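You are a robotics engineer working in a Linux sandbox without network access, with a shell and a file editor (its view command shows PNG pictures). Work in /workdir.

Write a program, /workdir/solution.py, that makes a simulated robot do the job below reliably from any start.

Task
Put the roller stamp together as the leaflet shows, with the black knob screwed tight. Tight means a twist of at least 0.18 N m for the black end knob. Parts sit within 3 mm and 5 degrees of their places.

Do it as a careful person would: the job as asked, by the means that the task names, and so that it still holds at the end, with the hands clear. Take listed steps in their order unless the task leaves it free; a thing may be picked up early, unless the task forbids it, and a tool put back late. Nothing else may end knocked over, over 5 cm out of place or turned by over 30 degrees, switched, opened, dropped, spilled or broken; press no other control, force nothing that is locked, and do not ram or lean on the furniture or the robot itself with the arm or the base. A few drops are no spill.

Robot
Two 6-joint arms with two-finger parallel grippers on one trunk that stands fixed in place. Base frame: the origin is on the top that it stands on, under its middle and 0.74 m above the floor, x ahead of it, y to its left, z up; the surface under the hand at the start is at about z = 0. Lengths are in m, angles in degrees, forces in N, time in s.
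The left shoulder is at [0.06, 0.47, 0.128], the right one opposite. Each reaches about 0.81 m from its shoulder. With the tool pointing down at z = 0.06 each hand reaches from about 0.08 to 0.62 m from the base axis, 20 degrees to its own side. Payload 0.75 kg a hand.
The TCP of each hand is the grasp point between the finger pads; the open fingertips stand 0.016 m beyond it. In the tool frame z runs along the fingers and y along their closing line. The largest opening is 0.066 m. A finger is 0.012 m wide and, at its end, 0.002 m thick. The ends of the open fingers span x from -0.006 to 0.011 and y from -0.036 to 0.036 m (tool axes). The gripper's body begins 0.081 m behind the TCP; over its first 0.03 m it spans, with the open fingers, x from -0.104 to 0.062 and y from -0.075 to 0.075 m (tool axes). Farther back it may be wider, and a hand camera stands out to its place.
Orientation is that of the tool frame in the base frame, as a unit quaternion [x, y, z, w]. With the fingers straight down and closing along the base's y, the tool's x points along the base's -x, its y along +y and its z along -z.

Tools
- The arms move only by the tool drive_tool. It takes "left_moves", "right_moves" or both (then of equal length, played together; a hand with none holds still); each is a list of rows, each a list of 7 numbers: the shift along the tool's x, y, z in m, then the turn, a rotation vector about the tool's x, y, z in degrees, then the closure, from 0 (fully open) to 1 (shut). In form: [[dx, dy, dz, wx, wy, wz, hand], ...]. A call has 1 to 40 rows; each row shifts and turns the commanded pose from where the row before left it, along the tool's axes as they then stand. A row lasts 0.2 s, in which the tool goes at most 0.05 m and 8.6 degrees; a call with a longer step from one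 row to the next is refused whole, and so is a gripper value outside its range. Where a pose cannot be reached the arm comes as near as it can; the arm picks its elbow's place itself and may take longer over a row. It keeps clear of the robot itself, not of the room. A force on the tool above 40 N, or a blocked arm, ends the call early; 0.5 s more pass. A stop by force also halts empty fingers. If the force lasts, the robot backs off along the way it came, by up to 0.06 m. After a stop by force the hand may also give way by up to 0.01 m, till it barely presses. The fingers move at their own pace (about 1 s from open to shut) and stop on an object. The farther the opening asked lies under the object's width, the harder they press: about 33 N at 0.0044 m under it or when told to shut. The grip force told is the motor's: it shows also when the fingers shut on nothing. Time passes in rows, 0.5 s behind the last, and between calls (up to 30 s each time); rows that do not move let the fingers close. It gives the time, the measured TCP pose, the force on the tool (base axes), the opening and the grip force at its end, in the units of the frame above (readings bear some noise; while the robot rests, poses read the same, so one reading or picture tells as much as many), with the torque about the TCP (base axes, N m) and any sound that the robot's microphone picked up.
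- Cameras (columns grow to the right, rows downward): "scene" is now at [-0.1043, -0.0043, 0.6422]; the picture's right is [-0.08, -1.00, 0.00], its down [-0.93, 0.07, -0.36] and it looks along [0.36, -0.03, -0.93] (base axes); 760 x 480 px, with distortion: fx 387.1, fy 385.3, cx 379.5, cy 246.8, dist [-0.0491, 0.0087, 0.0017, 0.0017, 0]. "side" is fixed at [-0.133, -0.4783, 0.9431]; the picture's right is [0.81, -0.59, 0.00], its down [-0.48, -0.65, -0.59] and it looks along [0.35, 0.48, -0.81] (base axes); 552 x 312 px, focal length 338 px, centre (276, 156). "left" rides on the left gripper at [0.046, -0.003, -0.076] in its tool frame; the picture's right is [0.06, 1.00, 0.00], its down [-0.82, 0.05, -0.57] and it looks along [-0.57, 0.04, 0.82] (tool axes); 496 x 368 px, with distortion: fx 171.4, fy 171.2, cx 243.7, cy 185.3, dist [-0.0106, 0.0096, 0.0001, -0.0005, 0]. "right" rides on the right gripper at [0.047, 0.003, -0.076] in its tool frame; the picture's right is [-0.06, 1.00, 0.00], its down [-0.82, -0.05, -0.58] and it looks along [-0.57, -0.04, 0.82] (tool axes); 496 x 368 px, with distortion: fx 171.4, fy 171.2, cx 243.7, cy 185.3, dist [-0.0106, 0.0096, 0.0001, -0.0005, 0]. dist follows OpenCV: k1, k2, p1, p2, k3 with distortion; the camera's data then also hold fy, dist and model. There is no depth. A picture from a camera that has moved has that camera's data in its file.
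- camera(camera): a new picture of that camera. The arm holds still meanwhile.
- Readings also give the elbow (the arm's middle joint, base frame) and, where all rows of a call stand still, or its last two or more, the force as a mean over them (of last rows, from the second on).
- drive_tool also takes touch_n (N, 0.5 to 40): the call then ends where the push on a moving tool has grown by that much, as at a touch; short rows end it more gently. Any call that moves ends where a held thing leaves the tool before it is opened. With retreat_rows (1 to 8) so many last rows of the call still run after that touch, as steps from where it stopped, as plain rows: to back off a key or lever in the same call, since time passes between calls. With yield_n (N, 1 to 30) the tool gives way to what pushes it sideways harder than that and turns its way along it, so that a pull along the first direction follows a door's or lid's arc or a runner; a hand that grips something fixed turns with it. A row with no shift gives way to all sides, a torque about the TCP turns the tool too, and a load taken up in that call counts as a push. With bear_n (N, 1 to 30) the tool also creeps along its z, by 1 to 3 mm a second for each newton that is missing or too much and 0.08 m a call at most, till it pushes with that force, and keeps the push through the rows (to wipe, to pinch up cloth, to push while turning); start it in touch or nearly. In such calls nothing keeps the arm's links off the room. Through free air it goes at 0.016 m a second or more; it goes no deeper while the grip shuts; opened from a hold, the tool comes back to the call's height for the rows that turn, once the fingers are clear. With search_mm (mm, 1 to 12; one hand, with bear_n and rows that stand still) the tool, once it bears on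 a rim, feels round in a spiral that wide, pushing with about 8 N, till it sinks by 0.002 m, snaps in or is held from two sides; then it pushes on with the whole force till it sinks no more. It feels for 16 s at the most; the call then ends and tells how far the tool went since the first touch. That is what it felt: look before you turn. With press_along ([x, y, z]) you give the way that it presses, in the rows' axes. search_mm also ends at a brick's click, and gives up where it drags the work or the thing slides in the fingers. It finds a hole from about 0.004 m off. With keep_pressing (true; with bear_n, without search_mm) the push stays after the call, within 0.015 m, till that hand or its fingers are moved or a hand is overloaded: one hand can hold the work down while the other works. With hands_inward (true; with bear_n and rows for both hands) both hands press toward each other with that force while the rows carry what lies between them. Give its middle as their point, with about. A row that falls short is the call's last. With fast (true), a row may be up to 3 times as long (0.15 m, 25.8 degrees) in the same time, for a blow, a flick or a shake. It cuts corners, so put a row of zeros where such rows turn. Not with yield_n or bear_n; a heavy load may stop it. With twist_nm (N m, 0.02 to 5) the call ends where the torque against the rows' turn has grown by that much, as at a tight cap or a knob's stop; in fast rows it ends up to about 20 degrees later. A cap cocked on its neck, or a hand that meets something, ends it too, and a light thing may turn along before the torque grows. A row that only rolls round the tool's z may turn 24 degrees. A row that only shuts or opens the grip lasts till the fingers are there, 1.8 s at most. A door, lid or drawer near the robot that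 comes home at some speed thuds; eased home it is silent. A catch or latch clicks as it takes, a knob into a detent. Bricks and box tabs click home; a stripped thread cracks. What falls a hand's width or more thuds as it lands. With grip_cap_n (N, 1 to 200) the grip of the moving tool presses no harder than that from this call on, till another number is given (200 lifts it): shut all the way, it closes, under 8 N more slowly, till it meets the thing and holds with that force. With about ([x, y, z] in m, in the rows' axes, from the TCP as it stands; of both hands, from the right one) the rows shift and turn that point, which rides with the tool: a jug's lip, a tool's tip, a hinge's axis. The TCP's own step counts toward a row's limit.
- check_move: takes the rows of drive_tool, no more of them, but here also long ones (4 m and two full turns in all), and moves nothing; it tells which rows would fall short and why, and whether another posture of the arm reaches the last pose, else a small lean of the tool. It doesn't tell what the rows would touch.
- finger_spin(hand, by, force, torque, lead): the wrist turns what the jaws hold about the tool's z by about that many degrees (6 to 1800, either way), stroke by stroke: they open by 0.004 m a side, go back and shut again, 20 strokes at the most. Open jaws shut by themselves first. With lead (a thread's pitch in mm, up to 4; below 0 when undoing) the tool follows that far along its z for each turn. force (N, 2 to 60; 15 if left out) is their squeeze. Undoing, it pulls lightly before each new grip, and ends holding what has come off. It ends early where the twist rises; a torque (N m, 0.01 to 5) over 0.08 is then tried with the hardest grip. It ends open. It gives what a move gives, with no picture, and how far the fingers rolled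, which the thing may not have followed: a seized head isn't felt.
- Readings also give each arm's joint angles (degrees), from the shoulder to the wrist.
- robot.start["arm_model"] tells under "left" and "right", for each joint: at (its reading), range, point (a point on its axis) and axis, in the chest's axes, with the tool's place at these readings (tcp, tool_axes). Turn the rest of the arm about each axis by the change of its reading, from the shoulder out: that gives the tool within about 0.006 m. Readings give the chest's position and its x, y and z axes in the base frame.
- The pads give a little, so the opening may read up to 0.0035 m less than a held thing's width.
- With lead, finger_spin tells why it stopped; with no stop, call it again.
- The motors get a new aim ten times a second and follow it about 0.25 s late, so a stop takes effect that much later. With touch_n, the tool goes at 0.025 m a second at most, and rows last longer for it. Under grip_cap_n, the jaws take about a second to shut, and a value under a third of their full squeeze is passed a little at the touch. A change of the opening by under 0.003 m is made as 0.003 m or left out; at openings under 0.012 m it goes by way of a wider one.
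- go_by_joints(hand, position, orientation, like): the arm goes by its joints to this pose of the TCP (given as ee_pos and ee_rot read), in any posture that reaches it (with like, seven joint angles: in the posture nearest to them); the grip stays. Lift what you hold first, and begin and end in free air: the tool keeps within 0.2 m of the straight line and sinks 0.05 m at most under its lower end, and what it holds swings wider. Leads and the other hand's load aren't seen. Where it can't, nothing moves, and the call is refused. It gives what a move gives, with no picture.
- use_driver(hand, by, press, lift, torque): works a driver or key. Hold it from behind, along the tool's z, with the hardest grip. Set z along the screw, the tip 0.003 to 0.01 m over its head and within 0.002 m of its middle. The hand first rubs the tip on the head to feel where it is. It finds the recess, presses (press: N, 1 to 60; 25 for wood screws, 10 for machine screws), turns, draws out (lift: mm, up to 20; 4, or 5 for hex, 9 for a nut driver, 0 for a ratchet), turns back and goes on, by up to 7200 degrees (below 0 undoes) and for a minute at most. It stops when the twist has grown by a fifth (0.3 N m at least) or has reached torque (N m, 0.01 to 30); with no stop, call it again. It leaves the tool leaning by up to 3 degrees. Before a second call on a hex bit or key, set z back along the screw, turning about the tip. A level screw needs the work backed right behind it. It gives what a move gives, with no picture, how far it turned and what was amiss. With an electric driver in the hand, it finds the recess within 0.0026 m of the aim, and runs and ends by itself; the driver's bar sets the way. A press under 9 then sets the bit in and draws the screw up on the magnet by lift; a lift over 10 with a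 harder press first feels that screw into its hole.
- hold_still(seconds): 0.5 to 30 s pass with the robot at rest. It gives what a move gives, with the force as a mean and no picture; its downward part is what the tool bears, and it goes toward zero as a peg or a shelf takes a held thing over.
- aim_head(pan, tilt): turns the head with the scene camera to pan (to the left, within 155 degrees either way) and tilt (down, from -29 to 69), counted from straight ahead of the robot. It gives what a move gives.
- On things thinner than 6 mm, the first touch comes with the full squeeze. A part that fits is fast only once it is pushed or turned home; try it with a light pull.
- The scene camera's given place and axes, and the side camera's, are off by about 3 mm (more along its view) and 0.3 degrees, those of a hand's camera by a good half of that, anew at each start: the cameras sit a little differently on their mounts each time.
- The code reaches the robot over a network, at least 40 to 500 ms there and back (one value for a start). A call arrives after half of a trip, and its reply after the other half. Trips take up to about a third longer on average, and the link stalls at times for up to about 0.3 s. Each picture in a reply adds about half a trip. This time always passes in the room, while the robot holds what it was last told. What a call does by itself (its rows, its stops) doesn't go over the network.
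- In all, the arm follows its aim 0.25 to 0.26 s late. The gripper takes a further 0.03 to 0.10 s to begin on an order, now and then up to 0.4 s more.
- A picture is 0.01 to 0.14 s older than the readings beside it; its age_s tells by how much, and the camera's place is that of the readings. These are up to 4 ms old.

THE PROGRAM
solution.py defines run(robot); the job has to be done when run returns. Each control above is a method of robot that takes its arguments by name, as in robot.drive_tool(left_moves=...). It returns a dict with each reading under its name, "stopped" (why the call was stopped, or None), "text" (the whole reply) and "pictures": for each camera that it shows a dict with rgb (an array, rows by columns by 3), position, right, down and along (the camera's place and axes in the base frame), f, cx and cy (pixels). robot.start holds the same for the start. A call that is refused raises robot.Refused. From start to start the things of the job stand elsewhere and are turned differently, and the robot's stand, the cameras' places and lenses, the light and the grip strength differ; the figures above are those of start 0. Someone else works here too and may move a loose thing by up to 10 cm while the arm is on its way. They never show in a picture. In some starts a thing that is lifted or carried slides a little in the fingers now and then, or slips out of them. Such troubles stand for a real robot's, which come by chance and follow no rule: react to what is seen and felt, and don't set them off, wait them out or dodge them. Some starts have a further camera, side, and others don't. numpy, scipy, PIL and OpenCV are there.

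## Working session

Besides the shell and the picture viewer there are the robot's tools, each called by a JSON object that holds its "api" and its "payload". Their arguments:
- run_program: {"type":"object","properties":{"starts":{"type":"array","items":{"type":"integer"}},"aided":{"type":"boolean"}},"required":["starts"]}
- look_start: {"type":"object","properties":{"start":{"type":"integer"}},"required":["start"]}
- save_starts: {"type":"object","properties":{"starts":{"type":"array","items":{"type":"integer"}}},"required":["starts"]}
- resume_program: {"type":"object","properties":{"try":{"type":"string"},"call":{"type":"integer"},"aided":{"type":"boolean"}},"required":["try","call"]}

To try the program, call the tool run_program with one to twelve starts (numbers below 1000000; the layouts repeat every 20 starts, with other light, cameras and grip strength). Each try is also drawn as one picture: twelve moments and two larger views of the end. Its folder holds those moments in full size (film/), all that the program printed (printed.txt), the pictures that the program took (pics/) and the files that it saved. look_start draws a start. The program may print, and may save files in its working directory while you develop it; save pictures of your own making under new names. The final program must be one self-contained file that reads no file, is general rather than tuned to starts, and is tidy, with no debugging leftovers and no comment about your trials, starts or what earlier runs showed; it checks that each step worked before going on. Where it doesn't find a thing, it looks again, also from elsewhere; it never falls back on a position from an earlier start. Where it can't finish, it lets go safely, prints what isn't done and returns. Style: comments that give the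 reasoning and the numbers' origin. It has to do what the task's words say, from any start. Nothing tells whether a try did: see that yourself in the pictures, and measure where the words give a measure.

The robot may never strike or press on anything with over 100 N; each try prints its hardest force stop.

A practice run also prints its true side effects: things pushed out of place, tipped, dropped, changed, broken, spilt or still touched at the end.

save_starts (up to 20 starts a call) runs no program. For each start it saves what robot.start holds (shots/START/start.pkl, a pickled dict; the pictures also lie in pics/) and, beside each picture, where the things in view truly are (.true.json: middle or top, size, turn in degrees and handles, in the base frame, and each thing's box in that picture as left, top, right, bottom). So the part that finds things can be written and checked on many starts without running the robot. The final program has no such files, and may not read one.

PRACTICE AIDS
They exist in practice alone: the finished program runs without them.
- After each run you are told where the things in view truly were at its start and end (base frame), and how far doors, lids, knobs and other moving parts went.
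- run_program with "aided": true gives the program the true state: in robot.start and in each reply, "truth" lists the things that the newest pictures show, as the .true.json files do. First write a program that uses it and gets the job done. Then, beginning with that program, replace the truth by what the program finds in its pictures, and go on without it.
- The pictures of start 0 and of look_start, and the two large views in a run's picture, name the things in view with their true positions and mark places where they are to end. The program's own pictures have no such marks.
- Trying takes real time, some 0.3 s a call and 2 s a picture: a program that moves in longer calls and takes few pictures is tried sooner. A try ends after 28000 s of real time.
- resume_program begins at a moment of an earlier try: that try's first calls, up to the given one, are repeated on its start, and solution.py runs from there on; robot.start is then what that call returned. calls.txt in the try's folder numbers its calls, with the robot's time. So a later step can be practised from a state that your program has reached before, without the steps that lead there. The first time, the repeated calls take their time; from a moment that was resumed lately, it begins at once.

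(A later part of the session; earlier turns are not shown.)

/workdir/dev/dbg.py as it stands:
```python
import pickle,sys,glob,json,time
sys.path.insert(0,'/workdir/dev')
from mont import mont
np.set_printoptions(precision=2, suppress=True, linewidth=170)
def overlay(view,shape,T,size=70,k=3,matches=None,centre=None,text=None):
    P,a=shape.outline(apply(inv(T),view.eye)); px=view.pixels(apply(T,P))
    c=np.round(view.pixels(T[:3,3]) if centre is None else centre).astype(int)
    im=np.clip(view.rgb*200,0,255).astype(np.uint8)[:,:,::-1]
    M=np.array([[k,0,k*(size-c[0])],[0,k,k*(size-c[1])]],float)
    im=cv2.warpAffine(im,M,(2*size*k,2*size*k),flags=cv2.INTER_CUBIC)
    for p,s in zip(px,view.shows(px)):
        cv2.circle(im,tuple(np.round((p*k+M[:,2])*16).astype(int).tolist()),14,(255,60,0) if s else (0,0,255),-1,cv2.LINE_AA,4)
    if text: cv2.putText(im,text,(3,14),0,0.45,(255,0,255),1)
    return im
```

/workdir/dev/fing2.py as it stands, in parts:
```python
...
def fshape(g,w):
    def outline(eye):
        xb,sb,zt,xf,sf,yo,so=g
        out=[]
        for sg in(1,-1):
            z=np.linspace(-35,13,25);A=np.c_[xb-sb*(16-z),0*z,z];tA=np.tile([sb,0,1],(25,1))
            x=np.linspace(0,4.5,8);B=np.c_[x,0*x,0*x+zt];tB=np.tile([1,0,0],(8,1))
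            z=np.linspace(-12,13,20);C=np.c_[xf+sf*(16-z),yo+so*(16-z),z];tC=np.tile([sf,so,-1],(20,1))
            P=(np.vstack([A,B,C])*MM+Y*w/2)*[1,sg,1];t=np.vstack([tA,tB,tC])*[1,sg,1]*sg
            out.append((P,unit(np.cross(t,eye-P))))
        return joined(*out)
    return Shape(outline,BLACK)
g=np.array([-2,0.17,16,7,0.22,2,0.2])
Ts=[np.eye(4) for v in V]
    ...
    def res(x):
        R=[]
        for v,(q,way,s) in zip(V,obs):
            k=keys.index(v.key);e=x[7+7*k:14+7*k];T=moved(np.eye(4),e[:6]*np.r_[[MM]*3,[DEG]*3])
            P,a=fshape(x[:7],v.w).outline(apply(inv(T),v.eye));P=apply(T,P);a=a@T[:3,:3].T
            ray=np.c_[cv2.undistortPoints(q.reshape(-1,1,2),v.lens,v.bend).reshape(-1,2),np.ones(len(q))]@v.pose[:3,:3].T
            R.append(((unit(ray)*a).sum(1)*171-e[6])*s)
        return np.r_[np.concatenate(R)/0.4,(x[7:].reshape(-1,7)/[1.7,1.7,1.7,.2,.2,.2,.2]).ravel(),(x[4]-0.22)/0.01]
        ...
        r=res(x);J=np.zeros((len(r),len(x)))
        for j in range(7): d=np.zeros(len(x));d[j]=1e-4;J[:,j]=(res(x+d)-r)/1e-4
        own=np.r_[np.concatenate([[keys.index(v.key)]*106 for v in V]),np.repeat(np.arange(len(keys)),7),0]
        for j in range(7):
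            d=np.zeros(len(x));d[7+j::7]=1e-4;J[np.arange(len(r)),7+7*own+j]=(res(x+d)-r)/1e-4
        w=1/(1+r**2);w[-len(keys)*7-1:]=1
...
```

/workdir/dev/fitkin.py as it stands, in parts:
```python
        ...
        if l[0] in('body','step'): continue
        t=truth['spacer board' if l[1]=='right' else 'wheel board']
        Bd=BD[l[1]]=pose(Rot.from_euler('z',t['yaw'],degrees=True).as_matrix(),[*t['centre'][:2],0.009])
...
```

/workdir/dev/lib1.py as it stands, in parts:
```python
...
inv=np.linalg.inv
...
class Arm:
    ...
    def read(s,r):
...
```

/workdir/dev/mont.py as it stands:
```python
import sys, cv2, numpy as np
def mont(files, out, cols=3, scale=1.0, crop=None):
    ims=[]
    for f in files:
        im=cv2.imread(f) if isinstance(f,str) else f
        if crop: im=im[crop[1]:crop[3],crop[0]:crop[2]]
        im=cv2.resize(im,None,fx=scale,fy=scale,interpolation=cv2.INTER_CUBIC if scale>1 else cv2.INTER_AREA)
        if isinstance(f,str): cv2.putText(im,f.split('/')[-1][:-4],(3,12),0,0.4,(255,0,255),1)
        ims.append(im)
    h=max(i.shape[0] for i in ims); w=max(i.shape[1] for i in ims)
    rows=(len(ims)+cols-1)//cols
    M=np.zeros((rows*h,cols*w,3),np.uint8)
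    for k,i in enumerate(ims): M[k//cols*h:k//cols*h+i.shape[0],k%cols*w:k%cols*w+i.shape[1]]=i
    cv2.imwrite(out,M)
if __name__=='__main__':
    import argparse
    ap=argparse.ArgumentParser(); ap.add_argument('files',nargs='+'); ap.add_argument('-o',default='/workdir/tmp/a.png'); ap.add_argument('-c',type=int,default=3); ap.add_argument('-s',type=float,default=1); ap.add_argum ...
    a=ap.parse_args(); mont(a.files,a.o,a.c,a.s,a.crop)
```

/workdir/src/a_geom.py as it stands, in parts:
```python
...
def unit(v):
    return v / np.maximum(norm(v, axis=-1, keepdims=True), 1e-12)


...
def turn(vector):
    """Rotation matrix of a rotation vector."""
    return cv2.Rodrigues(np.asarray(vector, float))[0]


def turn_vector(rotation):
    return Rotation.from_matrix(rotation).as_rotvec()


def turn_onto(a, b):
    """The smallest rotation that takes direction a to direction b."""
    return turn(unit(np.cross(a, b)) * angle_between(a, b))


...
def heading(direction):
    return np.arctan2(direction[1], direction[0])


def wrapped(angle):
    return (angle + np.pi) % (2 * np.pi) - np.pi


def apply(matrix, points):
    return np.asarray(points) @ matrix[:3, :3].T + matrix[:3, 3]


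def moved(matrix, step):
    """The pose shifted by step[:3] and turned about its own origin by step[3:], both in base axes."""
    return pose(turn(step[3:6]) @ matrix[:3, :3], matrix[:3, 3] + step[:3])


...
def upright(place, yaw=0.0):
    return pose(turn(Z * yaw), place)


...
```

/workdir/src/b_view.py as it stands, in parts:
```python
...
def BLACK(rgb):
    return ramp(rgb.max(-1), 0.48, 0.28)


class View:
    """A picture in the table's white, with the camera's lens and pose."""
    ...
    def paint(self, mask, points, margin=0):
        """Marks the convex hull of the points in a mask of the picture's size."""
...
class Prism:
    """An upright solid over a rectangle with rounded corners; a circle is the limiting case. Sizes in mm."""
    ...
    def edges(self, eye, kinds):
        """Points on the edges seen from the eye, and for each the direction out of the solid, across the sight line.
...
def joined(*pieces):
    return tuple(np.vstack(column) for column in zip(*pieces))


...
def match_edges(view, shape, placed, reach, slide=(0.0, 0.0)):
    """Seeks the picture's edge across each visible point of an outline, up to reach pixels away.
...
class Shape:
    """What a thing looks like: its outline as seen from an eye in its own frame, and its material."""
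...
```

View /workdir/tmp/a.png

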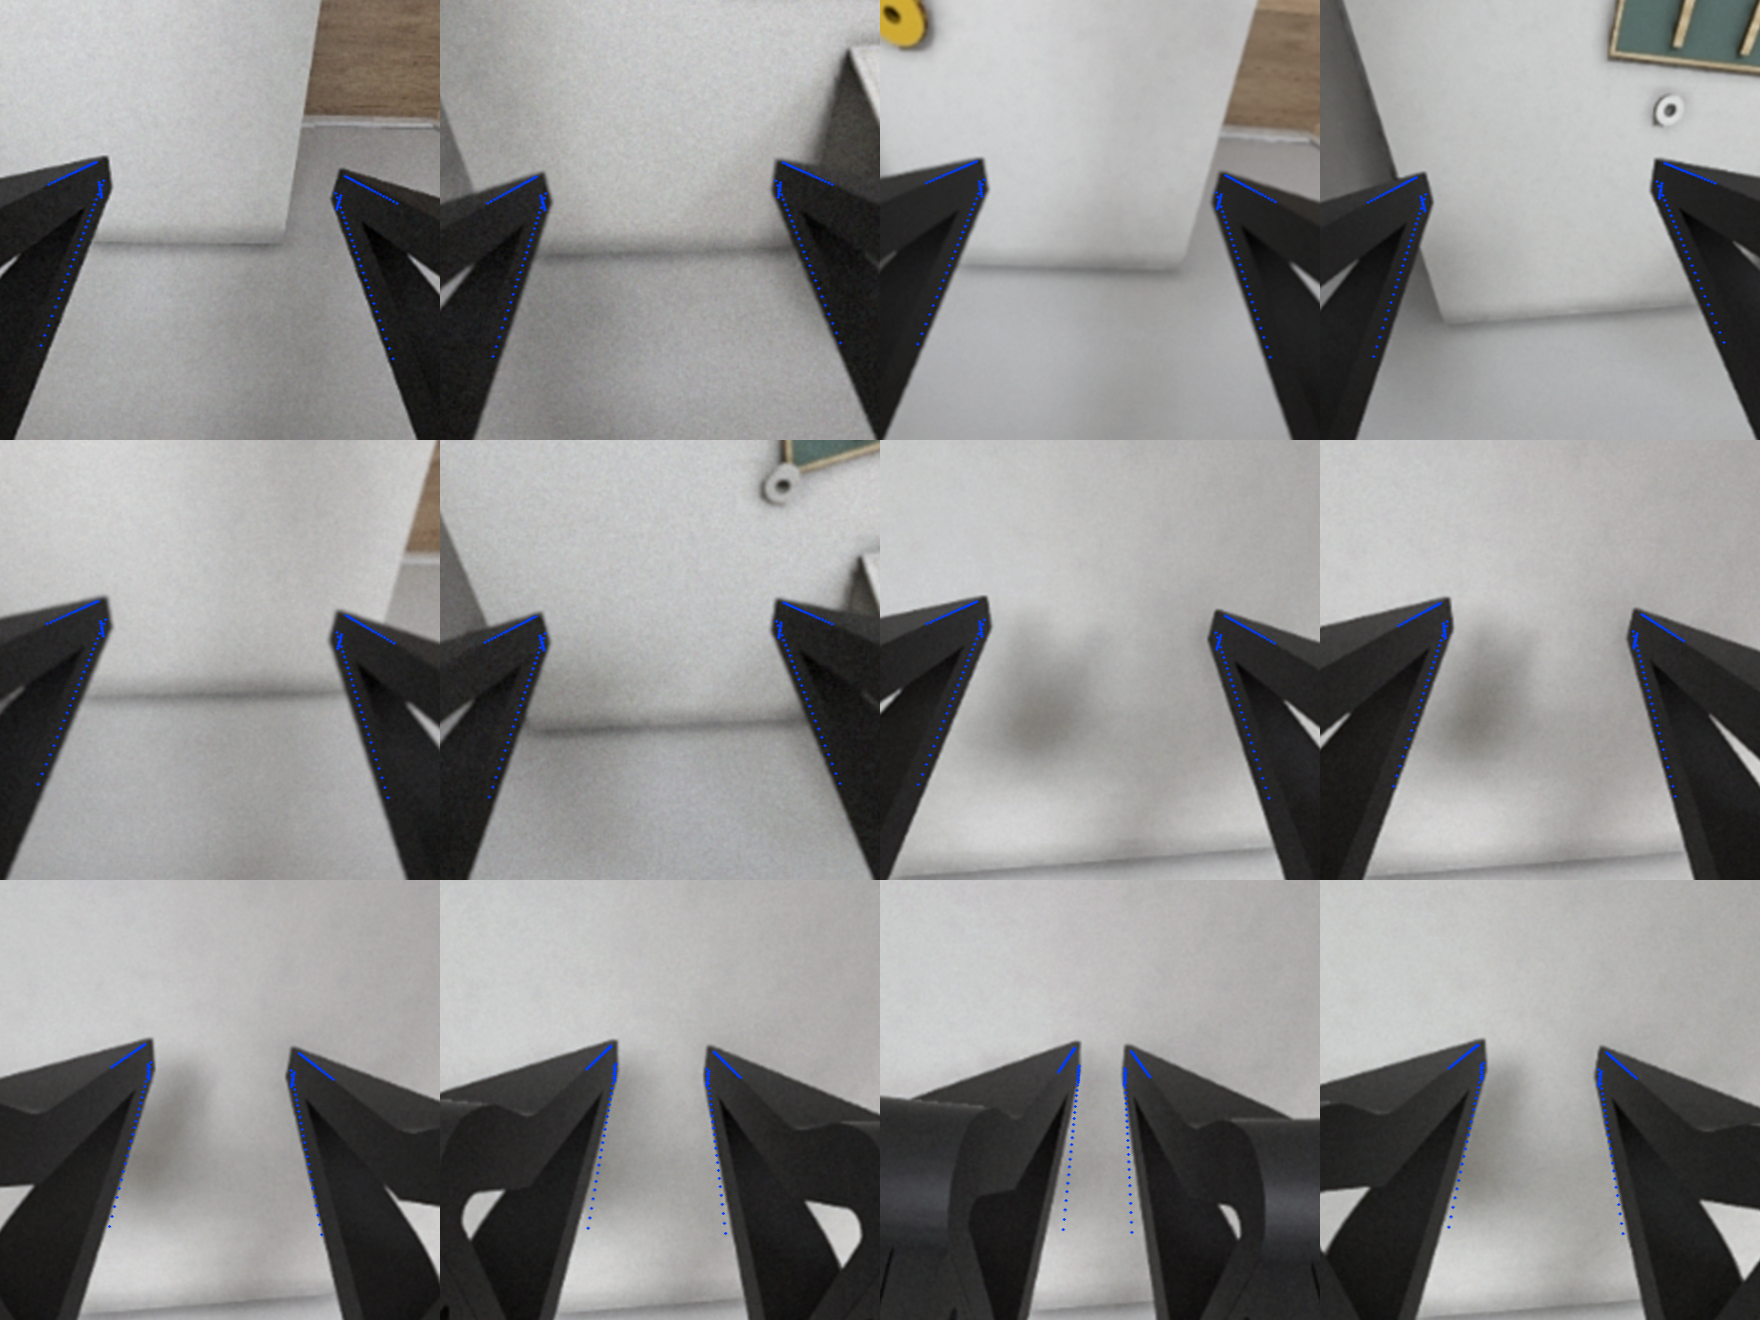

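```bash
cd /workdir; python3 - <<'E'
s=open('dev/fing2.py').read()
s=s.replace("xb,sb,zt,xf,sf,yo,so=g","xb,sb,zt,xf,sf,yo,so,sy=g").replace("A=np.c_[xb-sb*(16-z),0*z,z];tA=np.tile([sb,0,1],(25,1))","A=np.c_[xb-sb*(16-z),sy*(16-z),z];tA=np.tile([sb,-sy,1],(25,1))")
s=s.replace("*[1,sg,1]*sg","*[1,sg,1]*-sg").replace("g=np.array([-2,0.17,16,7,0.22,2,0.2])","g=np.array([-2,0.17,16,7,0.22,1,0.3,0.04])")
s=s.replace("x[7+7*k:14+7*k]","x[8+7*k:15+7*k]").replace("x[:7]","x[:8]").replace("x[7:]","x[8:]").replace("for j in range(7): d=","for j in range(8): d=").replace("d[7+j::7]","d[8+j::7]").replace("7+7*own","8+7*own")
open('dev/fing2.py','w').write(s)
E
python3 dev/fing2.py
```

```text
left [ 46.44  -2.8  -75.84] [0.36 0.34 0.12]
right [ 46.45   2.81 -76.28] [0.2  0.24 0.14]
[-1.304, 0.293, 16.344, 6.489, 0.242, 5.281, 0.264, 0.082] mean [ 0.   -0.2   0.11 -0.01 -0.    0.01 -0.01] std [1.17 1.12 1.29 0.08 0.18 0.13 0.35] 0.34709595911198865 0.18210391021169367
[-1.444, 0.354, 16.411, 7.005, 0.219, 3.9, 0.379, 0.099] mean [-0.   -0.23  0.09 -0.    0.   -0.01  0.  ] std [1.14 1.16 1.31 0.08 0.09 0.12 0.46] 0.4320243756161087 0.2931419834134963
[-1.554, 0.365, 16.199, 7.198, 0.221, 4.991, 0.371, 0.102] mean [-0.   -0.22  0.07  0.03  0.   -0.   -0.01] std [1.26 1.17 1.43 0.11 0.08 0.12 0.21] 0.6213712005587118 0.4289396284102145
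[-1.568, 0.361, 16.212, 7.706, 0.213, 4.284, 0.388, 0.1] mean [ 0.   -0.21  0.04  0.04  0.    0.02 -0.01] std [1.35 1.17 1.47 0.11 0.06 0.1  0.07] 0.740793829499643 0.44381174781630095
[-1.612, 0.36, 16.292, 7.696, 0.213, 4.32, 0.388, 0.099] mean [ 0.   -0.24  0.04  0.04  0.    0.01 -0.01] std [1.43 1.18 1.51 0.11 0.06 0.1  0.06] 0.7524051471169817 0.4464121672851472
[-0.09 -0.28  0.33  0.12 -0.    0.04 -0.  ]
[ 0.1  -0.21 -0.25 -0.03  0.   -0.03 -0.01]
[0.1  0.08 0.45 0.14 0.17 0.12]
(1, 'left') 0.0659 [ 0.08 -0.74  1.83] 0.7509369494675928
(1, 'left') 0.0529 [ 0.21 -0.74  1.71] 0.7543724423793852
(1, 'left') 0.04 [-0.07 -0.87  1.38] 0.745135246238413
(1, 'left') 0.0259 [ 0.63 -0.96  0.91] 0.7392377736063386
(1, 'left') 0.013 [ 0.65 -1.2   0.54] 0.6885413537504305
(1, 'left') 0.0329 [ 0.39 -1.05  1.33] 0.7251015224435444
(1, 'left') 0.0659 [ 0.36 -1.08  1.73] 0.7533326852489287
(1, 'right') 0.0659 [ 1.18 -0.36 -0.1 ] 0.696594211495889
(1, 'right') 0.0529 [ 1.03 -0.41 -0.1 ] 0.6970852133327425
(1, 'right') 0.04 [ 0.98 -0.42 -0.18] 0.7025572448087748
(1, 'right') 0.0259 [ 1.35 -0.66 -0.66] 0.6817496012994763
(1, 'right') 0.013 [ 1.01 -0.08 -0.14] 0.6454022218965721
(1, 'right') 0.0329 [ 1.08 -0.12 -0.29] 0.6969880972607241
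(1, 'right') 0.0659 [ 1.06 -0.1  -0.01] 0.6895179224932496
```

View /workdir/tmp/a.png

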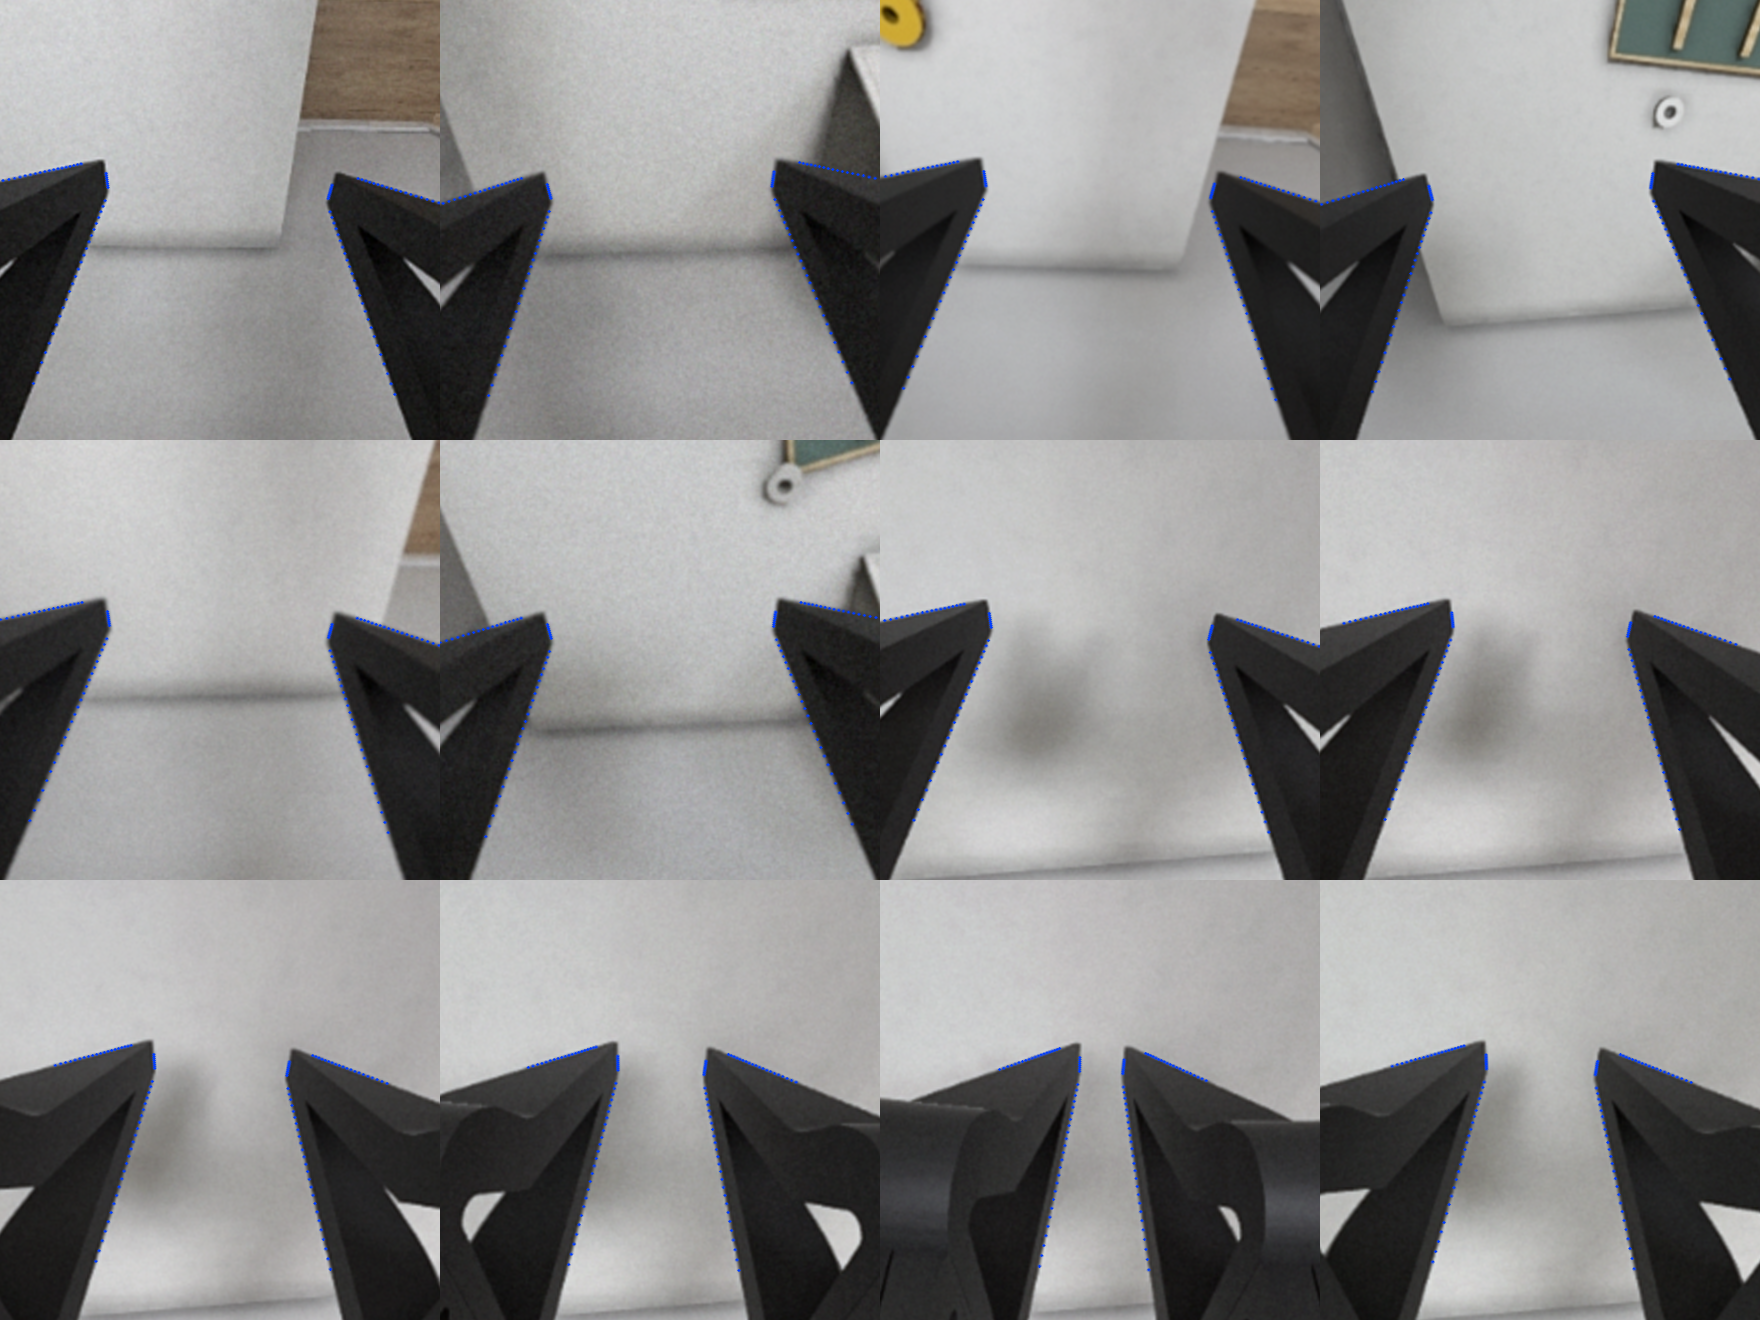

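```bash
cd /workdir; cat > src/c_arm.py <<'E'


# ---------------------------------------------------------------- the arm

OPEN = 66 * MM                  # the largest opening
TIP = 16.3 * MM                 # the fingertips' ends along the tool's z
PAD = 3 * MM                    # the middle of a fingertip along the tool's x


def finger_lines(width, side):
    """Three straight edges of a finger that its camera sees, as pairs of ends in the tool frame."""
    ends = np.array([[[-20.0, 5.1, -35.0], [-2.7, 0.3, 13.0]],
                     [[0.0, 0.0, 16.3], [5.5, 0.0, 16.3]],
                     [[8.3, 5.5, 13.0], [13.7, 15.2, -12.0]]]) * MM
    return (ends + Y * width / 2) * [1, side, 1]


def fingers_shape(width):
    def outline(eye):
        pieces = []
        for side in (1, -1):
            for (start, end), count in zip(finger_lines(width, side), (25, 10, 20)):
                points = np.linspace(start, end, count)
                pieces.append((points, unit(np.cross((start - end) * side, eye - points))))
        return joined(*pieces)
    return Shape(outline, BLACK)


class Arm:
    """One arm. Poses here are true ones: the motors' readings corrected by what the hand's camera has shown."""

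    JOINTS = [0, 1, 3, 4, 5, 6]         # the third of the seven readings is a dummy

    def __init__(self, robot, side):
        self.robot, self.side = robot, side
        start = robot.start
        model = start["arm_model"][side]
        chest = pose(np.array(start["chest axes"]).T, start["chest position"])
        self.zero = np.array(model["at"])[self.JOINTS] * DEG
        self.limits = np.array(model["range"])[self.JOINTS].T * DEG
        self.points = apply(chest, np.array(model["point"])[self.JOINTS])
        self.axes = unit(np.array(model["axis"])[self.JOINTS] @ chest[:3, :3].T)
        self.rest = chest @ pose(Rotation.from_matrix(np.array(model["tool_axes"]).T).as_matrix(), model["tcp"])
        self.base = self.points[0] * [1, 1, 0]
        self.offset, self.sag = np.zeros(6), np.zeros(6)
        # Friction leaves each joint this far behind its command; lag is where in that play it now stands.
        self.play = np.array([0.28, 0.8, 0.53, 0.16, 0.13, 0.31]) * DEG
        self.lag = np.zeros(6)
        self.closure = 0.0
        self.mount = None
        self.read(start)

    def chain(self, joints):
        """The tool's pose at these joint angles, and its Jacobian."""
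        rotation, place, axes, points = np.eye(3), np.zeros(3), [], []
        for axis, point, angle in zip(self.axes, self.points, joints - self.zero):
            axes.append(rotation @ axis)
            points.append(rotation @ point + place)
            rotation = rotation @ turn(axis * angle)
            place = points[-1] - rotation @ point
        tool = pose(rotation, place) @ self.rest
        return tool, np.c_[np.cross(axes, tool[:3, 3] - np.array(points)), axes].T

    def true_pose(self, joints):
        """Each joint is off by a constant, and bends with the lever that gravity has on it."""
        return self.chain(joints + self.offset + self.sag * self.chain(joints)[1][2])

    def read(self, reply):
        """Takes in a reply. The joints read to 0.1 degrees only, so the finer TCP reading sharpens them."""
        self.reply = reply
        self.width = reply[self.side + "_gripper_width"]
        joints = np.array(reply[self.side + "_joint angles"])[self.JOINTS] * DEG
        told = pose(Rotation.from_quat(reply[self.side + "_ee_rot"]).as_matrix(), reply[self.side + "_ee_pos"])
        tool, jacobian = self.chain(joints)
        trust = np.repeat([10.0, 0.7], 3)
        self.joints = joints + np.linalg.lstsq(np.vstack([jacobian * trust[:, None], np.eye(6)]),
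                                               np.r_[gap(tool, told) * trust, np.zeros(6)], rcond=None)[0]

    @property
    def pose(self):
        return self.true_pose(self.joints)[0]

    def solve(self, goal, joints=None):
        """Joint angles for a pose, elbow up and a little inside the joints' ranges, or None."""
        if joints is None:
            joints = self.zero.copy()
            joints[0] += wrapped(heading(goal[:3, 3] - 0.2 * goal[:3, 2] - self.base)
                                 - heading(self.rest[:3, 3] - self.base)) * self.axes[0, 2]
            tool = self.chain(joints)[0]
            joints[5] += turn_vector(tool[:3, :3].T @ turn_onto(goal[:3, 2], tool[:3, 2]) @ goal[:3, :3])[2]
        for _ in range(25):
            tool, jacobian = self.true_pose(joints)
            error = gap(tool, goal)
            if np.abs(error).max() < 2e-5:
                joints = wrapped(joints)
                inside = np.all(joints > self.limits[0] + 2 * DEG) and np.all(joints < self.limits[1] - 2 * DEG)
                return joints if inside else None
            step = np.linalg.solve(jacobian.T @ jacobian + 1e-5 * np.eye(6), jacobian.T @ error)
            joints = joints + step / max(1, np.abs(step).max() / 0.4)
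        return None

    def drive(self, rows, **options):
        """Sends rows of six numbers, with the present closure."""
        rows = [[float(value) for value in (*row, self.closure)] for row in rows]
        for first in range(0, len(rows), 40):
            self.read(self.robot.drive_tool(**{self.side + "_moves": rows[first:first + 40]}, **options))
            if self.reply["stopped"]:
                break
        return self.reply["stopped"]

    def move(self, goal, stride=30 * MM, **options):
        """One straight move, with each joint's command led by its play. Returns why it was stopped, if it was."""
        start, first, last = self.pose, self.joints, self.solve(goal)
        if last is None:
            raise Trouble(f"the {self.side} hand can't reach {np.round(goal[:3, 3], 3)}")
        count = int(max(norm(gap(start, goal)[:3]) / stride, np.abs(last - first).max() / (6 * DEG))) + 1
        joints, lag, rows = first, self.lag, []
        aim = self.chain(joints + lag)[0]
        for share in np.linspace(0, 1, count + 1)[1:]:
            # The orientation follows the joints' own way, so the wrist never turns through its stop.
            between = first + share * (last - first)
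            on_line = pose(self.true_pose(between)[0][:3, :3], start[:3, 3] + share * (goal[:3, 3] - start[:3, 3]))
            reached = self.solve(on_line, between)
            reached = between if reached is None else reached
            lag, joints = np.clip(lag + 40 * (reached - joints), -self.play, self.play), reached
            step = inv(aim) @ self.chain(joints + lag)[0]
            aim = aim @ step
            spin = turn_vector(step[:3, :3])
            parts = int(max(norm(step[:3, 3]) / (49 * MM), norm(spin) / (8.5 * DEG))) + 1
            rows += [[*(turn(-spin * i / parts) @ step[:3, 3] / parts), *(spin / parts / DEG)] for i in range(parts)]
        old_lag = self.lag
        stopped = self.drive(rows, **options)
        # A joint that has moved sits at the end of its play; one that hasn't took the command up in the play.
        went = np.abs(self.joints - first) > 0.06 * DEG
        self.lag = np.where(went, np.where(lag * (last - first) > 0, np.sign(self.joints - first), np.sign(lag)) * self.play,
                            np.clip(lag + last - self.joints, -self.play, self.play))
        LOG.append(dict(side=self.side, first=first, last=last, q=self.joints, lag0=old_lag, lag=lag, err=gap(goal, self.pose)))  # dev
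        return stopped

    def go(self, goal, within=2 * MM, **options):
        """Moves in free air until the tool is that near to the goal."""
        for _ in range(5):
            stopped = self.move(goal, **options)
            if stopped:
                raise Trouble(f"the {self.side} hand was stopped: {stopped}")
            error = gap(goal, self.pose)
            if norm(error[:3]) < within and norm(error[3:]) < within / (80 * MM):
                break

    def set_fingers(self, width, **options):
        self.closure = float(np.clip(1 - width / OPEN, 0, 1))
        self.drive([np.zeros(6)] * 2, **options)

    def look(self):
        """A picture of the hand's camera, at its true pose and with the fingers marked as covering it."""
        view = View(self.robot.camera(camera=self.side)["pictures"][self.side])
        if self.mount is None:
            # The camera sits a millimetre or two off its told place; the fingers in its picture show how.
            view.pose = inv(self.chain(self.joints)[0]) @ view.pose
            fingers = Fit([view], fingers_shape(self.width), np.eye(4), [2 * MM] * 3 + [0.2 * DEG] * 3,
                          (12, 8, 5, 3, 2, 1.5))
            self.mount = inv(fingers.pose) @ view.pose
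        view.pose, view.joints = self.pose @ self.mount, self.joints
        for side in (1, -1):
            root = np.array([[-25, 8, -50], [25, 20, -35], [30, 30, -40], [0, 60, -60]]) * MM + Y * self.width / 2
            tip = np.array([[7.7, 0, 16.3]]) * MM + Y * self.width / 2
            corners = np.vstack([finger_lines(self.width, side).reshape(-1, 3), np.vstack([root, tip]) * [1, side, 1]])
            view.paint(view.covered, apply(self.pose, corners), 3)
        return view

    def calibrate(self, sightings, boards):
        """Fits the joints' offsets and sag, and the boards' places, to edges of the boards seen from many postures.

        A sighting holds the joints, a board's index, points on that board and the planes through the camera's
        eye on which they were seen (normals in camera axes).
        """
        spread = np.r_[[3 * DEG] * 6, [2 * DEG] * 6, np.tile([2.5 * MM, 2.5 * MM, 0.5 * DEG], len(boards))]

        def residuals(scaled):
            values = scaled * spread
            self.offset, self.sag = values[:6], values[6:12]
            placed = [moved(board, np.r_[x, y, 0, 0, 0, yaw]) for board, (x, y, yaw) in zip(boards, values[12:].reshape(-1, 3))]
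            self.boards = placed
            misses = [(unit(apply(inv(self.true_pose(joints)[0] @ self.mount) @ placed[index], points)) * normals).sum(1)
                      for joints, index, points, normals in sightings]
            return np.r_[np.concatenate(misses) / (0.5 * DEG), scaled]

        best = least_squares(residuals, np.zeros(len(spread)), loss="soft_l1", max_nfev=12)
        return np.median(np.abs(residuals(best.x)[:-len(spread)])) * 0.5 * DEG


class Trouble(Exception):
    """A step didn't work."""
E
python3 - <<'E'
import pickle
st=pickle.load(open('/workdir/shots/0/start.pkl','rb'))
print(st['arm_model']['left'])
p=st['pictures']['left'];print({k:v for k,v in p.items() if k!='rgb'})
E
```

```text
{'at': [0.29, -3.89, 0.0, 95.03, -0.04, 90.12, 0.25], 'range': [[-175.0, 175.0], [-104.0, 70.0], [0.0, 0.0], [2.0, 178.0], [-175.0, 175.0], [-105.0, 126.0], [-175.0, 175.0]], 'point': [[0.06, 0.47, -0.048], [0.06, 0.47, 0.0], [0.06, 0.47, 0.0], [0.099, 0.4698, 0.3034], [0.299, 0.4688, 0.2994], [0.399, 0.4683, 0.2974], [0.3967, 0.4683, 0.1927]], 'axis': [[0.0, 0.0, -1.0], [0.0051, 1.0, 0.0], [0.0, 0.0, 0.0], [0.0051, 1.0, 0.0], [-0.9998, 0.0051, 0.0199], [0.0052, 1.0, 0.0007], [0.0219, -0.0008, 0.9998]], 'slides': [False, False, False, False, False, False, False], 'tcp': [0.3947, 0.4684, 0.0977], 'tool_axes': [[-0.9998, 0.0, 0.0211], [0.0, 1.0, 0.0008], [-0.0211, 0.0008, -0.9998]]}
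{'position': array([0.3497, 0.4651, 0.3027]), 'right': array([-6.070e-02,  9.982e-01,  3.000e-04]), 'down': array([0.8281, 0.0502, 0.5584]), 'along': array([ 0.5574,  0.034 , -0.8296]), 'f': 171.4, 'cx': 243.7, 'cy': 185.3, 'fy': 171.2, 'dist': array([-0.0106,  0.0096,  0.0001, -0.0005,  0.    ]), 'model': 'radial', 'age_s': 0.027}
```

```bash
cd /workdir; cat > dev/off.py <<'E'
LOG=[]
exec(''.join(open(f'/workdir/src/{n}.py').read() for n in('a_geom','b_view','c_arm'))+open('/workdir/dev/dbg.py').read())
class Mock:
    def __init__(s,start): s.start=start
    def camera(s,camera): return {'pictures':{camera:s.pic}}
def view_of(arm,l):
    arm.read(l[3]);arm.robot.pic=l[2];return arm.look()
def board_shape(h=85):
    p=Prism(-h,h,h,(0.01,0.01),0,9,pitch=5)
    return Shape(lambda eye:p.edges(eye,TOP),FELT)
def sighting(view,shape,fit,index):
    points,across,way,offsets,strength=match_edges(view,shape,fit.pose,1.5)
    good=(strength>0.25)&(np.abs(offsets)<0.7)
    return view.joints,index,apply(inv(fit.pose),points[good])[::2],unit(across[good][::2])@view.pose[:3,:3]
def calib(st,h=85,show=False):
    log,ml,start=pickle.load(open(f'/workdir/runs/005_start{st}/log.pkl','rb'))
    truth={t['name']:t for t in start['truth']}
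    boards=[upright([*truth[n]['centre'][:2],0],truth[n]['yaw']*DEG) for n in('wheel board','spacer board')]
    robot=Mock(start);arms={};ims=[];B=board_shape(h)
    for side in('left','right'):
        a=arms[side]=Arm(robot,side);a.boards=boards;S=[]
        own=side=='right'
        L=[l for l in log if l[1]==side];L=[l for l in L if l[0]=='board']+[l for l in L if l[0] not in('board','step')]
        for i,l in enumerate(L):
            v=view_of(a,l)
            for k in((int(own),) if i<3 else (0,1)):
                if i<3: f=Fit([v],B,a.boards[k],[20*MM]*3+[4*DEG]*3,(25,18,12,8,5,3,2,1.5))
                else: f=Fit([v],B,a.boards[k],[5*MM]*3+[1*DEG]*3,(8,5,3,2,1.5))
                good=f.score>0.25 and f.count>25
                if show: print(side,l[0],k,round(f.score,2),f.count,(gap(a.boards[k],f.pose)/np.r_[[MM]*3,[DEG]*3]))
                if good: S.append(sighting(v,B,f,k))
                if i<3: ims.append(overlay(v,B,f.pose,180,1))
            if i in(0,2,8,len(L)-1):
                t=time.time();e=a.calibrate(S,boards)
                if show or i>10: print(st,side,len(S),'off',a.offset/DEG,'sag',a.sag/DEG,'err',round(e/DEG,3),[gap(b,c)[[0,1,5]]/[MM,MM,DEG] for b,c in zip(boards,a.boards)],round(time.time()-t,2))
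    if show: mont(ims,'/workdir/tmp/a.png',3)
    return arms,log,start
if __name__=='__main__':
    calib(1,show=True)
    for h in(84.5,85,85.5):
        print(h)
        for st in(6,8,9): calib(st,h)
E
time python3 dev/off.py
```

```text
left board 0 0.36 104 [-15.38 -10.37   2.7   -2.14   3.36   3.45]
1 left 1 off [ 0.78  0.19  0.2  -3.75 -0.69 -1.68] sag [-0.   -0.03 -0.03 -0.    0.    0.  ] err 0.015 [array([-0.07, -0.07,  0.04]), array([0., 0., 0.])] 0.06
left board 0 0.39 114 [ 0.46  1.12 -0.13 -0.46  0.53  0.16]
left board 0 0.35 120 [ 1.39  2.41 -0.14 -0.1   0.2   0.47]
1 left 3 off [ 1.44  0.26  0.03 -4.09 -0.46 -1.14] sag [-0.    0.02 -0.07 -0.17 -0.05  0.  ] err 0.102 [array([-0.73,  0.2 ,  0.13]), array([0., 0., 0.])] 0.14
left body 0 0.35 61 [-3.22 -0.19 -1.71 -0.18  0.18 -0.17]
left body 1 0.05 7 [ 0.1   1.36 -1.61 -0.1   0.01  0.01]
left body 0 0.46 47 [-2.11 -0.22 -1.99  0.13  0.06 -0.07]
left body 1 0.33 77 [ 1.71  2.3  -1.48 -0.28  0.23  0.32]
left body 0 0.0 0 [0. 0. 0. 0. 0. 0.]
left body 1 0.32 86 [ 0.45  2.06 -2.02 -0.31  0.04  0.51]
left body 0 0.35 26 [-1.36 -1.13 -0.21 -0.01 -0.03 -0.08]
left body 1 0.04 13 [-0.04 -0.63  0.77  0.05 -0.02 -0.01]
left body 0 0.0 0 [0. 0. 0. 0. 0. 0.]
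left body 1 0.16 35 [ 1.88 -0.07 -0.41  0.05 -0.02  0.34]
left body 0 0.0 0 [0. 0. 0. 0. 0. 0.]
left body 1 0.27 135 [ 0.69  2.71 -1.43  0.34 -0.16  0.41]
1 left 9 off [ 1.22  0.7   0.14 -3.81 -0.11 -1.69] sag [ 0.    1.67  0.27 -0.04  0.21 -0.  ] err 0.076 [array([-2.72,  1.55, -0.06]), array([-0.22,  3.02,  0.07])] 0.4
left body 0 0.48 40 [-0.7   1.7  -0.78  0.19  0.05 -0.16]
left body 1 0.24 44 [-0.27  1.66 -3.34 -0.07  0.16  0.01]
left body 0 0.39 72 [-0.67 -0.17 -0.34 -0.03  0.47 -0.42]
left body 1 0.24 24 [ 0.14  2.16 -2.76 -0.16  0.2   0.15]
left body 0 0.36 66 [ 1.01 -1.28 -0.09 -0.25  0.15 -0.19]
left body 1 0.06 7 [-0.05 -0.68  0.79  0.05  0.05  0.04]
left body 0 0.08 6 [-0.67 -0.19 -0.03  0.   -0.01 -0.01]
left body 1 0.27 44 [-1.47  0.57 -1.06  0.07 -0.06  0.38]
left body 0 0.0 0 [0. 0. 0. 0. 0. 0.]
left body 1 0.04 10 [ 0.04  0.64 -0.8  -0.05  0.04  0.03]
left body 0 0.28 22 [ 0.19 -0.29  0.11  0.01  0.13 -0.29]
left body 1 0.32 135 [-1.55  2.5   0.18  0.09  0.2   0.38]
left body 0 0.33 33 [ 0.01 -0.53 -0.39  0.06 -0.01 -0.09]
left body 1 0.0 0 [0. 0. 0. 0. 0. 0.]
left teal dot wheel 0 0.32 92 [ 0.46  0.87 -1.64  0.08  0.1  -0.04]
left teal dot wheel 1 0.0 0 [0. 0. 0. 0. 0. 0.]
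left teal dot wheel 0 0.26 80 [ 1.73  1.97 -1.19  0.    0.11  0.08]
left teal dot wheel 1 0.0 0 [0. 0. 0. 0. 0. 0.]
left teal dot wheel 0 0.3 101 [ 1.76  3.21 -0.7  -0.01  0.17  0.48]
left teal dot wheel 1 0.17 135 [ 4.05  0.42 -2.64  0.25  0.37  0.  ]
left yellow star wheel 0 0.3 37 [ 0.92  0.74  2.32 -0.13 -0.   -0.04]
left yellow star wheel 1 0.0 0 [0. 0. 0. 0. 0. 0.]
left yellow star wheel 0 0.22 28 [ 2.39  1.03  1.06  0.01 -0.05 -0.01]
left yellow star wheel 1 0.0 0 [0. 0. 0. 0. 0. 0.]
left yellow star wheel 0 0.36 89 [ 2.93  0.76  0.98 -0.12 -0.01  0.01]
left yellow star wheel 1 0.14 110 [ 2.29  0.28  2.89 -0.03  0.34  0.13]
left pink heart wheel 0 0.39 108 [ 0.13  0.81 -0.27  0.21  0.44 -0.13]
left pink heart wheel 1 0.0 0 [0. 0. 0. 0. 0. 0.]
left pink heart wheel 0 0.38 91 [0.74 1.23 0.34 0.22 0.5  0.06]
left pink heart wheel 1 0.0 6 [ 0.01 -0.    0.01  0.   -0.   -0.  ]
left pink heart wheel 0 0.34 49 [ 0.77  1.3  -0.33  0.03  0.05  0.23]
left pink heart wheel 1 0.21 135 [ 3.05  1.46 -1.05  0.05  0.19  0.63]
1 left 23 off [ 1.36 -0.42  0.43 -4.3  -0.2  -1.5 ] sag [-0.   -0.29 -0.33  0.46  1.72 -0.  ] err 0.11 [array([-1.54,  4.37, -0.12]), array([-0.7 ,  7.41,  0.09])] 0.89
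right board 1 0.31 123 [-5.05  8.51  2.61  2.25  0.5   1.64]
1 right 1 off [-0.46  0.54 -0.09 -1.19  0.44  1.36] sag [-0.   -0.07  0.01 -0.   -0.   -0.  ] err 0.024 [array([0., 0., 0.]), array([ 0.03, -0.13,  0.03])] 0.05
right board 1 0.31 116 [-0.07 -0.79 -0.15  0.49  0.06 -0.04]
right board 1 0.3 117 [ 0.57 -0.99 -0.12  0.25  0.08 -0.04]
1 right 3 off [-0.02  0.79 -0.39 -1.44  0.71  1.83] sag [-0.   -0.11 -0.02 -0.06 -0.05  0.  ] err 0.06 [array([0., 0., 0.]), array([-0.23, -0.35,  0.01])] 0.12
right body 0 0.3 38 [ 0.52 -2.92 -1.85  0.13  0.12 -0.41]
right body 1 0.14 17 [-0.23  2.23 -2.74 -0.18 -0.01  0.02]
right body 0 0.26 84 [ 1.28 -2.42 -2.24  0.07  0.12 -0.56]
right body 1 0.0 0 [0. 0. 0. 0. 0. 0.]
right body 0 0.32 75 [ 1.54 -2.01 -2.34 -0.07  0.08 -0.41]
right body 1 0.0 0 [0. 0. 0. 0. 0. 0.]
right body 0 0.35 31 [ 1.5  -1.44  0.03  0.02  0.3  -0.58]
right body 1 0.0 0 [0. 0. 0. 0. 0. 0.]
right body 0 0.35 89 [ 2.6  -2.08 -2.52  0.05  0.15 -0.4 ]
right body 1 0.0 0 [0. 0. 0. 0. 0. 0.]
right body 0 0.27 107 [ 0.69 -1.5  -0.95 -0.26  0.25 -0.28]
right body 1 0.0 0 [0. 0. 0. 0. 0. 0.]
1 right 9 off [-0.04  1.17 -0.56 -1.1   1.02  1.78] sag [-0.    1.05 -0.34  1.56 -0.65  0.  ] err 0.053 [array([-0.56, -1.72, -0.37]), array([-2.85, -0.03, -0.05])] 0.41
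right body 0 0.31 94 [-0.25  0.53 -0.66  0.11  0.2  -0.2 ]
right body 1 0.0 0 [0. 0. 0. 0. 0. 0.]
right body 0 0.38 54 [-0.29 -0.49  0.1   0.08  0.22 -0.24]
right body 1 0.17 20 [ 0.05  0.77 -1.08 -0.07  0.05  0.03]
right body 0 0.34 43 [ 2.33 -1.2   0.65 -0.02  0.14 -0.34]
right body 1 0.13 16 [ 1.08  0.83 -1.09 -0.08 -0.08 -0.12]
right body 0 0.12 15 [-0.04 -0.43 -0.4   0.04  0.14 -0.16]
right body 1 0.0 0 [0. 0. 0. 0. 0. 0.]
right body 0 0.3 134 [-0.32 -0.32 -1.18  0.    0.38 -0.29]
right body 1 0.0 0 [0. 0. 0. 0. 0. 0.]
right body 0 0.22 24 [-0.75  0.35 -0.02  0.01 -0.01 -0.11]
right body 1 0.09 14 [-0.46  0.03 -0.22 -0.02 -0.01  0.05]
right black end knob 0 0.0 0 [0. 0. 0. 0. 0. 0.]
right black end knob 1 0.24 96 [-0.59 -0.7  -0.59  0.12  0.02  0.04]
right black end knob 0 0.0 0 [0. 0. 0. 0. 0. 0.]
right black end knob 1 0.22 85 [ 0.15 -0.28 -0.07  0.21  0.11 -0.04]
right black end knob 0 0.11 135 [ 1.61 -0.7  -2.22 -0.34  0.2  -0.29]
right black end knob 1 0.22 100 [-0.15 -0.46 -1.15  0.19  0.19 -0.08]
right side plate 0 0.0 0 [0. 0. 0. 0. 0. 0.]
right side plate 1 0.25 107 [-0.55  0.02 -0.4   0.1   0.3   0.18]
right side plate 0 0.0 8 [ 0. -0.  0. -0. -0.  0.]
right side plate 1 0.26 95 [-0.15  0.3  -0.62  0.06  0.37  0.06]
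right side plate 0 0.13 135 [ 3.23 -1.46 -1.41 -0.21  0.18 -0.24]
right side plate 1 0.29 42 [-0.26  0.84 -1.4  -0.08  0.15 -0.26]
right white spacer 0 0.0 0 [0. 0. 0. 0. 0. 0.]
right white spacer 1 0.29 65 [ 0.8   0.05 -1.21  0.03  0.39  0.51]
right white spacer 0 0.0 0 [0. 0. 0. 0. 0. 0.]
right white spacer 1 0.27 36 [-0.17  0.83 -0.19  0.01  0.01 -0.16]
right white spacer 0 0.2 135 [ 3.15 -1.23 -0.97 -0.17  0.46 -0.21]
right white spacer 1 0.27 46 [-0.25  0.84 -0.62 -0.02  0.01 -0.29]
right white spacer 0 0.0 0 [0. 0. 0. 0. 0. 0.]
right white spacer 1 0.32 71 [1.35 0.11 0.5  0.01 0.26 0.07]
right white spacer 0 0.0 0 [0. 0. 0. 0. 0. 0.]
right white spacer 1 0.31 54 [1.19 0.34 0.1  0.04 0.32 0.05]
right white spacer 0 0.22 135 [ 3.04 -0.26 -0.41 -0.19  0.4  -0.35]
right white spacer 1 0.3 56 [ 1.49 -0.23 -0.18 -0.04  0.2  -0.06]
1 right 22 off [-0.06 -0.18  0.71 -1.26  0.7   1.56] sag [ 0.   -0.41  0.86  3.07 -0.73 -0.  ] err 0.078 [array([-0.47, -3.5 , -0.15]), array([-3.8 , -3.02,  0.16])] 0.78
84.5
6 left 30 off [ 0.58 -0.1  -0.1  -1.36  0.07 -1.54] sag [ 0.   -0.34 -1.69  2.29  5.44 -0.  ] err 0.122 [array([-2.51,  3.69,  0.2 ]), array([-1.78,  6.38,  0.32])] 1.58
6 right 29 off [-0.31 -0.75  0.34  0.14  1.07  2.38] sag [ 0.   -1.41 -1.3  -0.62  5.68 -0.  ] err 0.147 [array([-1.4 , -8.44, -0.42]), array([-6.45, -3.79, -0.09])] 1.29
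8 left 21 off [ 0.94  1.6  -1.46 -1.47 -1.41 -2.9 ] sag [-0.    1.05 -0.88  4.39 -0.2   0.  ] err 0.107 [array([ 6.04, -3.46, -0.68]), array([ 1.09,  0.86, -0.34])] 1.0
8 right 31 off [ 0.69  0.37 -0.58 -3.06  0.9   3.2 ] sag [ 0.   -0.19 -2.46  3.59  4.23 -0.  ] err 0.13 [array([-2.23, -9.45, -0.28]), array([-3.96, -4.71, -0.31])] 1.49
9 left 18 off [ 0.08  1.45 -0.46 -1.44  1.63  1.13] sag [-0.    1.5   0.17 -0.02  0.6   0.  ] err 0.103 [array([-5.01,  2.64,  0.55]), array([-1.77,  5.22,  0.18])] 0.89Traceback (most recent call last):
  File "/workdir/dev/off.py", line 42, in <module>
    for st in(6,8,9): calib(st,h)
                      ~~~~~^^^^^^
  File "/workdir/dev/off.py", line 34, in calib
    t=time.time();e=a.calibrate(S,boards)
                    ~~~~~~~~~~~^^^^^^^^^^
  File "<string>", line 495, in calibrate
    return func(*args, **kwargs)
    vector_fun = VectorFunction(
        fun_wrapped,
    ...<6 lines>...
        workers=workers
    )
    self._update_fun()
    ~~~~~~~~~~~~~~~~^^
    self.f = self.fun_wrapped(xp_copy(self.x))
             ~~~~~~~~~~~~~~~~^^^^^^^^^^^^^^^^^
    return np.atleast_1d(self.fun(x))
                         ~~~~~~~~^^^
    return self.f(x, *self.args, **self.kwargs)
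           ~~~~~~^^^^^^^^^^^^^^^^^^^^^^^^^^^^^^
  File "<string>", line 493, in residuals
ValueError: need at least one array to concatenate

real	0m15.809s
user	0m21.606s
sys	0m0.354s
```

```bash
cd /workdir; cat > dev/t1.py <<'E'
exec(open('/workdir/dev/off.py').read().split("if __name__")[0])
ims=[]
for st in(1,6):
    arms,log,start=calib(st)
    for l in [l for l in log if l[0] in('side plate','pink heart wheel')][1::3]:
        a=arms[l[1]];v=view_of(a,l);B=board_shape();k=int(l[1]=='right')
        f=Fit([v],B,a.boards[k],[5*MM]*3+[1*DEG]*3,(8,5,3,2,1.5))
        ims.append(overlay(v,B,f.pose,150,3,centre=(250,120)))
        print(f.extras)
mont(ims,'tmp/a.png',2)
E
python3 dev/t1.py
```

```text
1 left 23 off [ 1.36 -0.42  0.43 -4.3  -0.2  -1.5 ] sag [-0.   -0.29 -0.33  0.46  1.72 -0.  ] err 0.11 [array([-1.54,  4.37, -0.12]), array([-0.7 ,  7.41,  0.09])] 0.92
1 right 22 off [-0.06 -0.18  0.71 -1.26  0.7   1.56] sag [ 0.   -0.41  0.86  3.07 -0.73 -0.  ] err 0.078 [array([-0.47, -3.5 , -0.15]), array([-3.8 , -3.02,  0.16])] 0.78
[[-0. -0.  0.]]
[[-0. -0. -0.]]
6 left 30 off [ 0.56  0.02 -0.15 -1.38  0.06 -1.61] sag [-0.   -0.18 -1.28  1.78  3.42 -0.  ] err 0.078 [array([-1.54,  2.87,  0.13]), array([-1.57,  4.58,  0.27])] 1.46
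6 right 30 off [-0.19 -0.27  0.05 -0.05  1.19  2.55] sag [-0.   -0.68 -0.67  0.75  2.61  0.  ] err 0.114 [array([-1.26, -4.44, -0.38]), array([-4.71, -2.28, -0.13])] 1.33
[[-0. -0. -0.]]
[[ 0. -0. -0.]]
```

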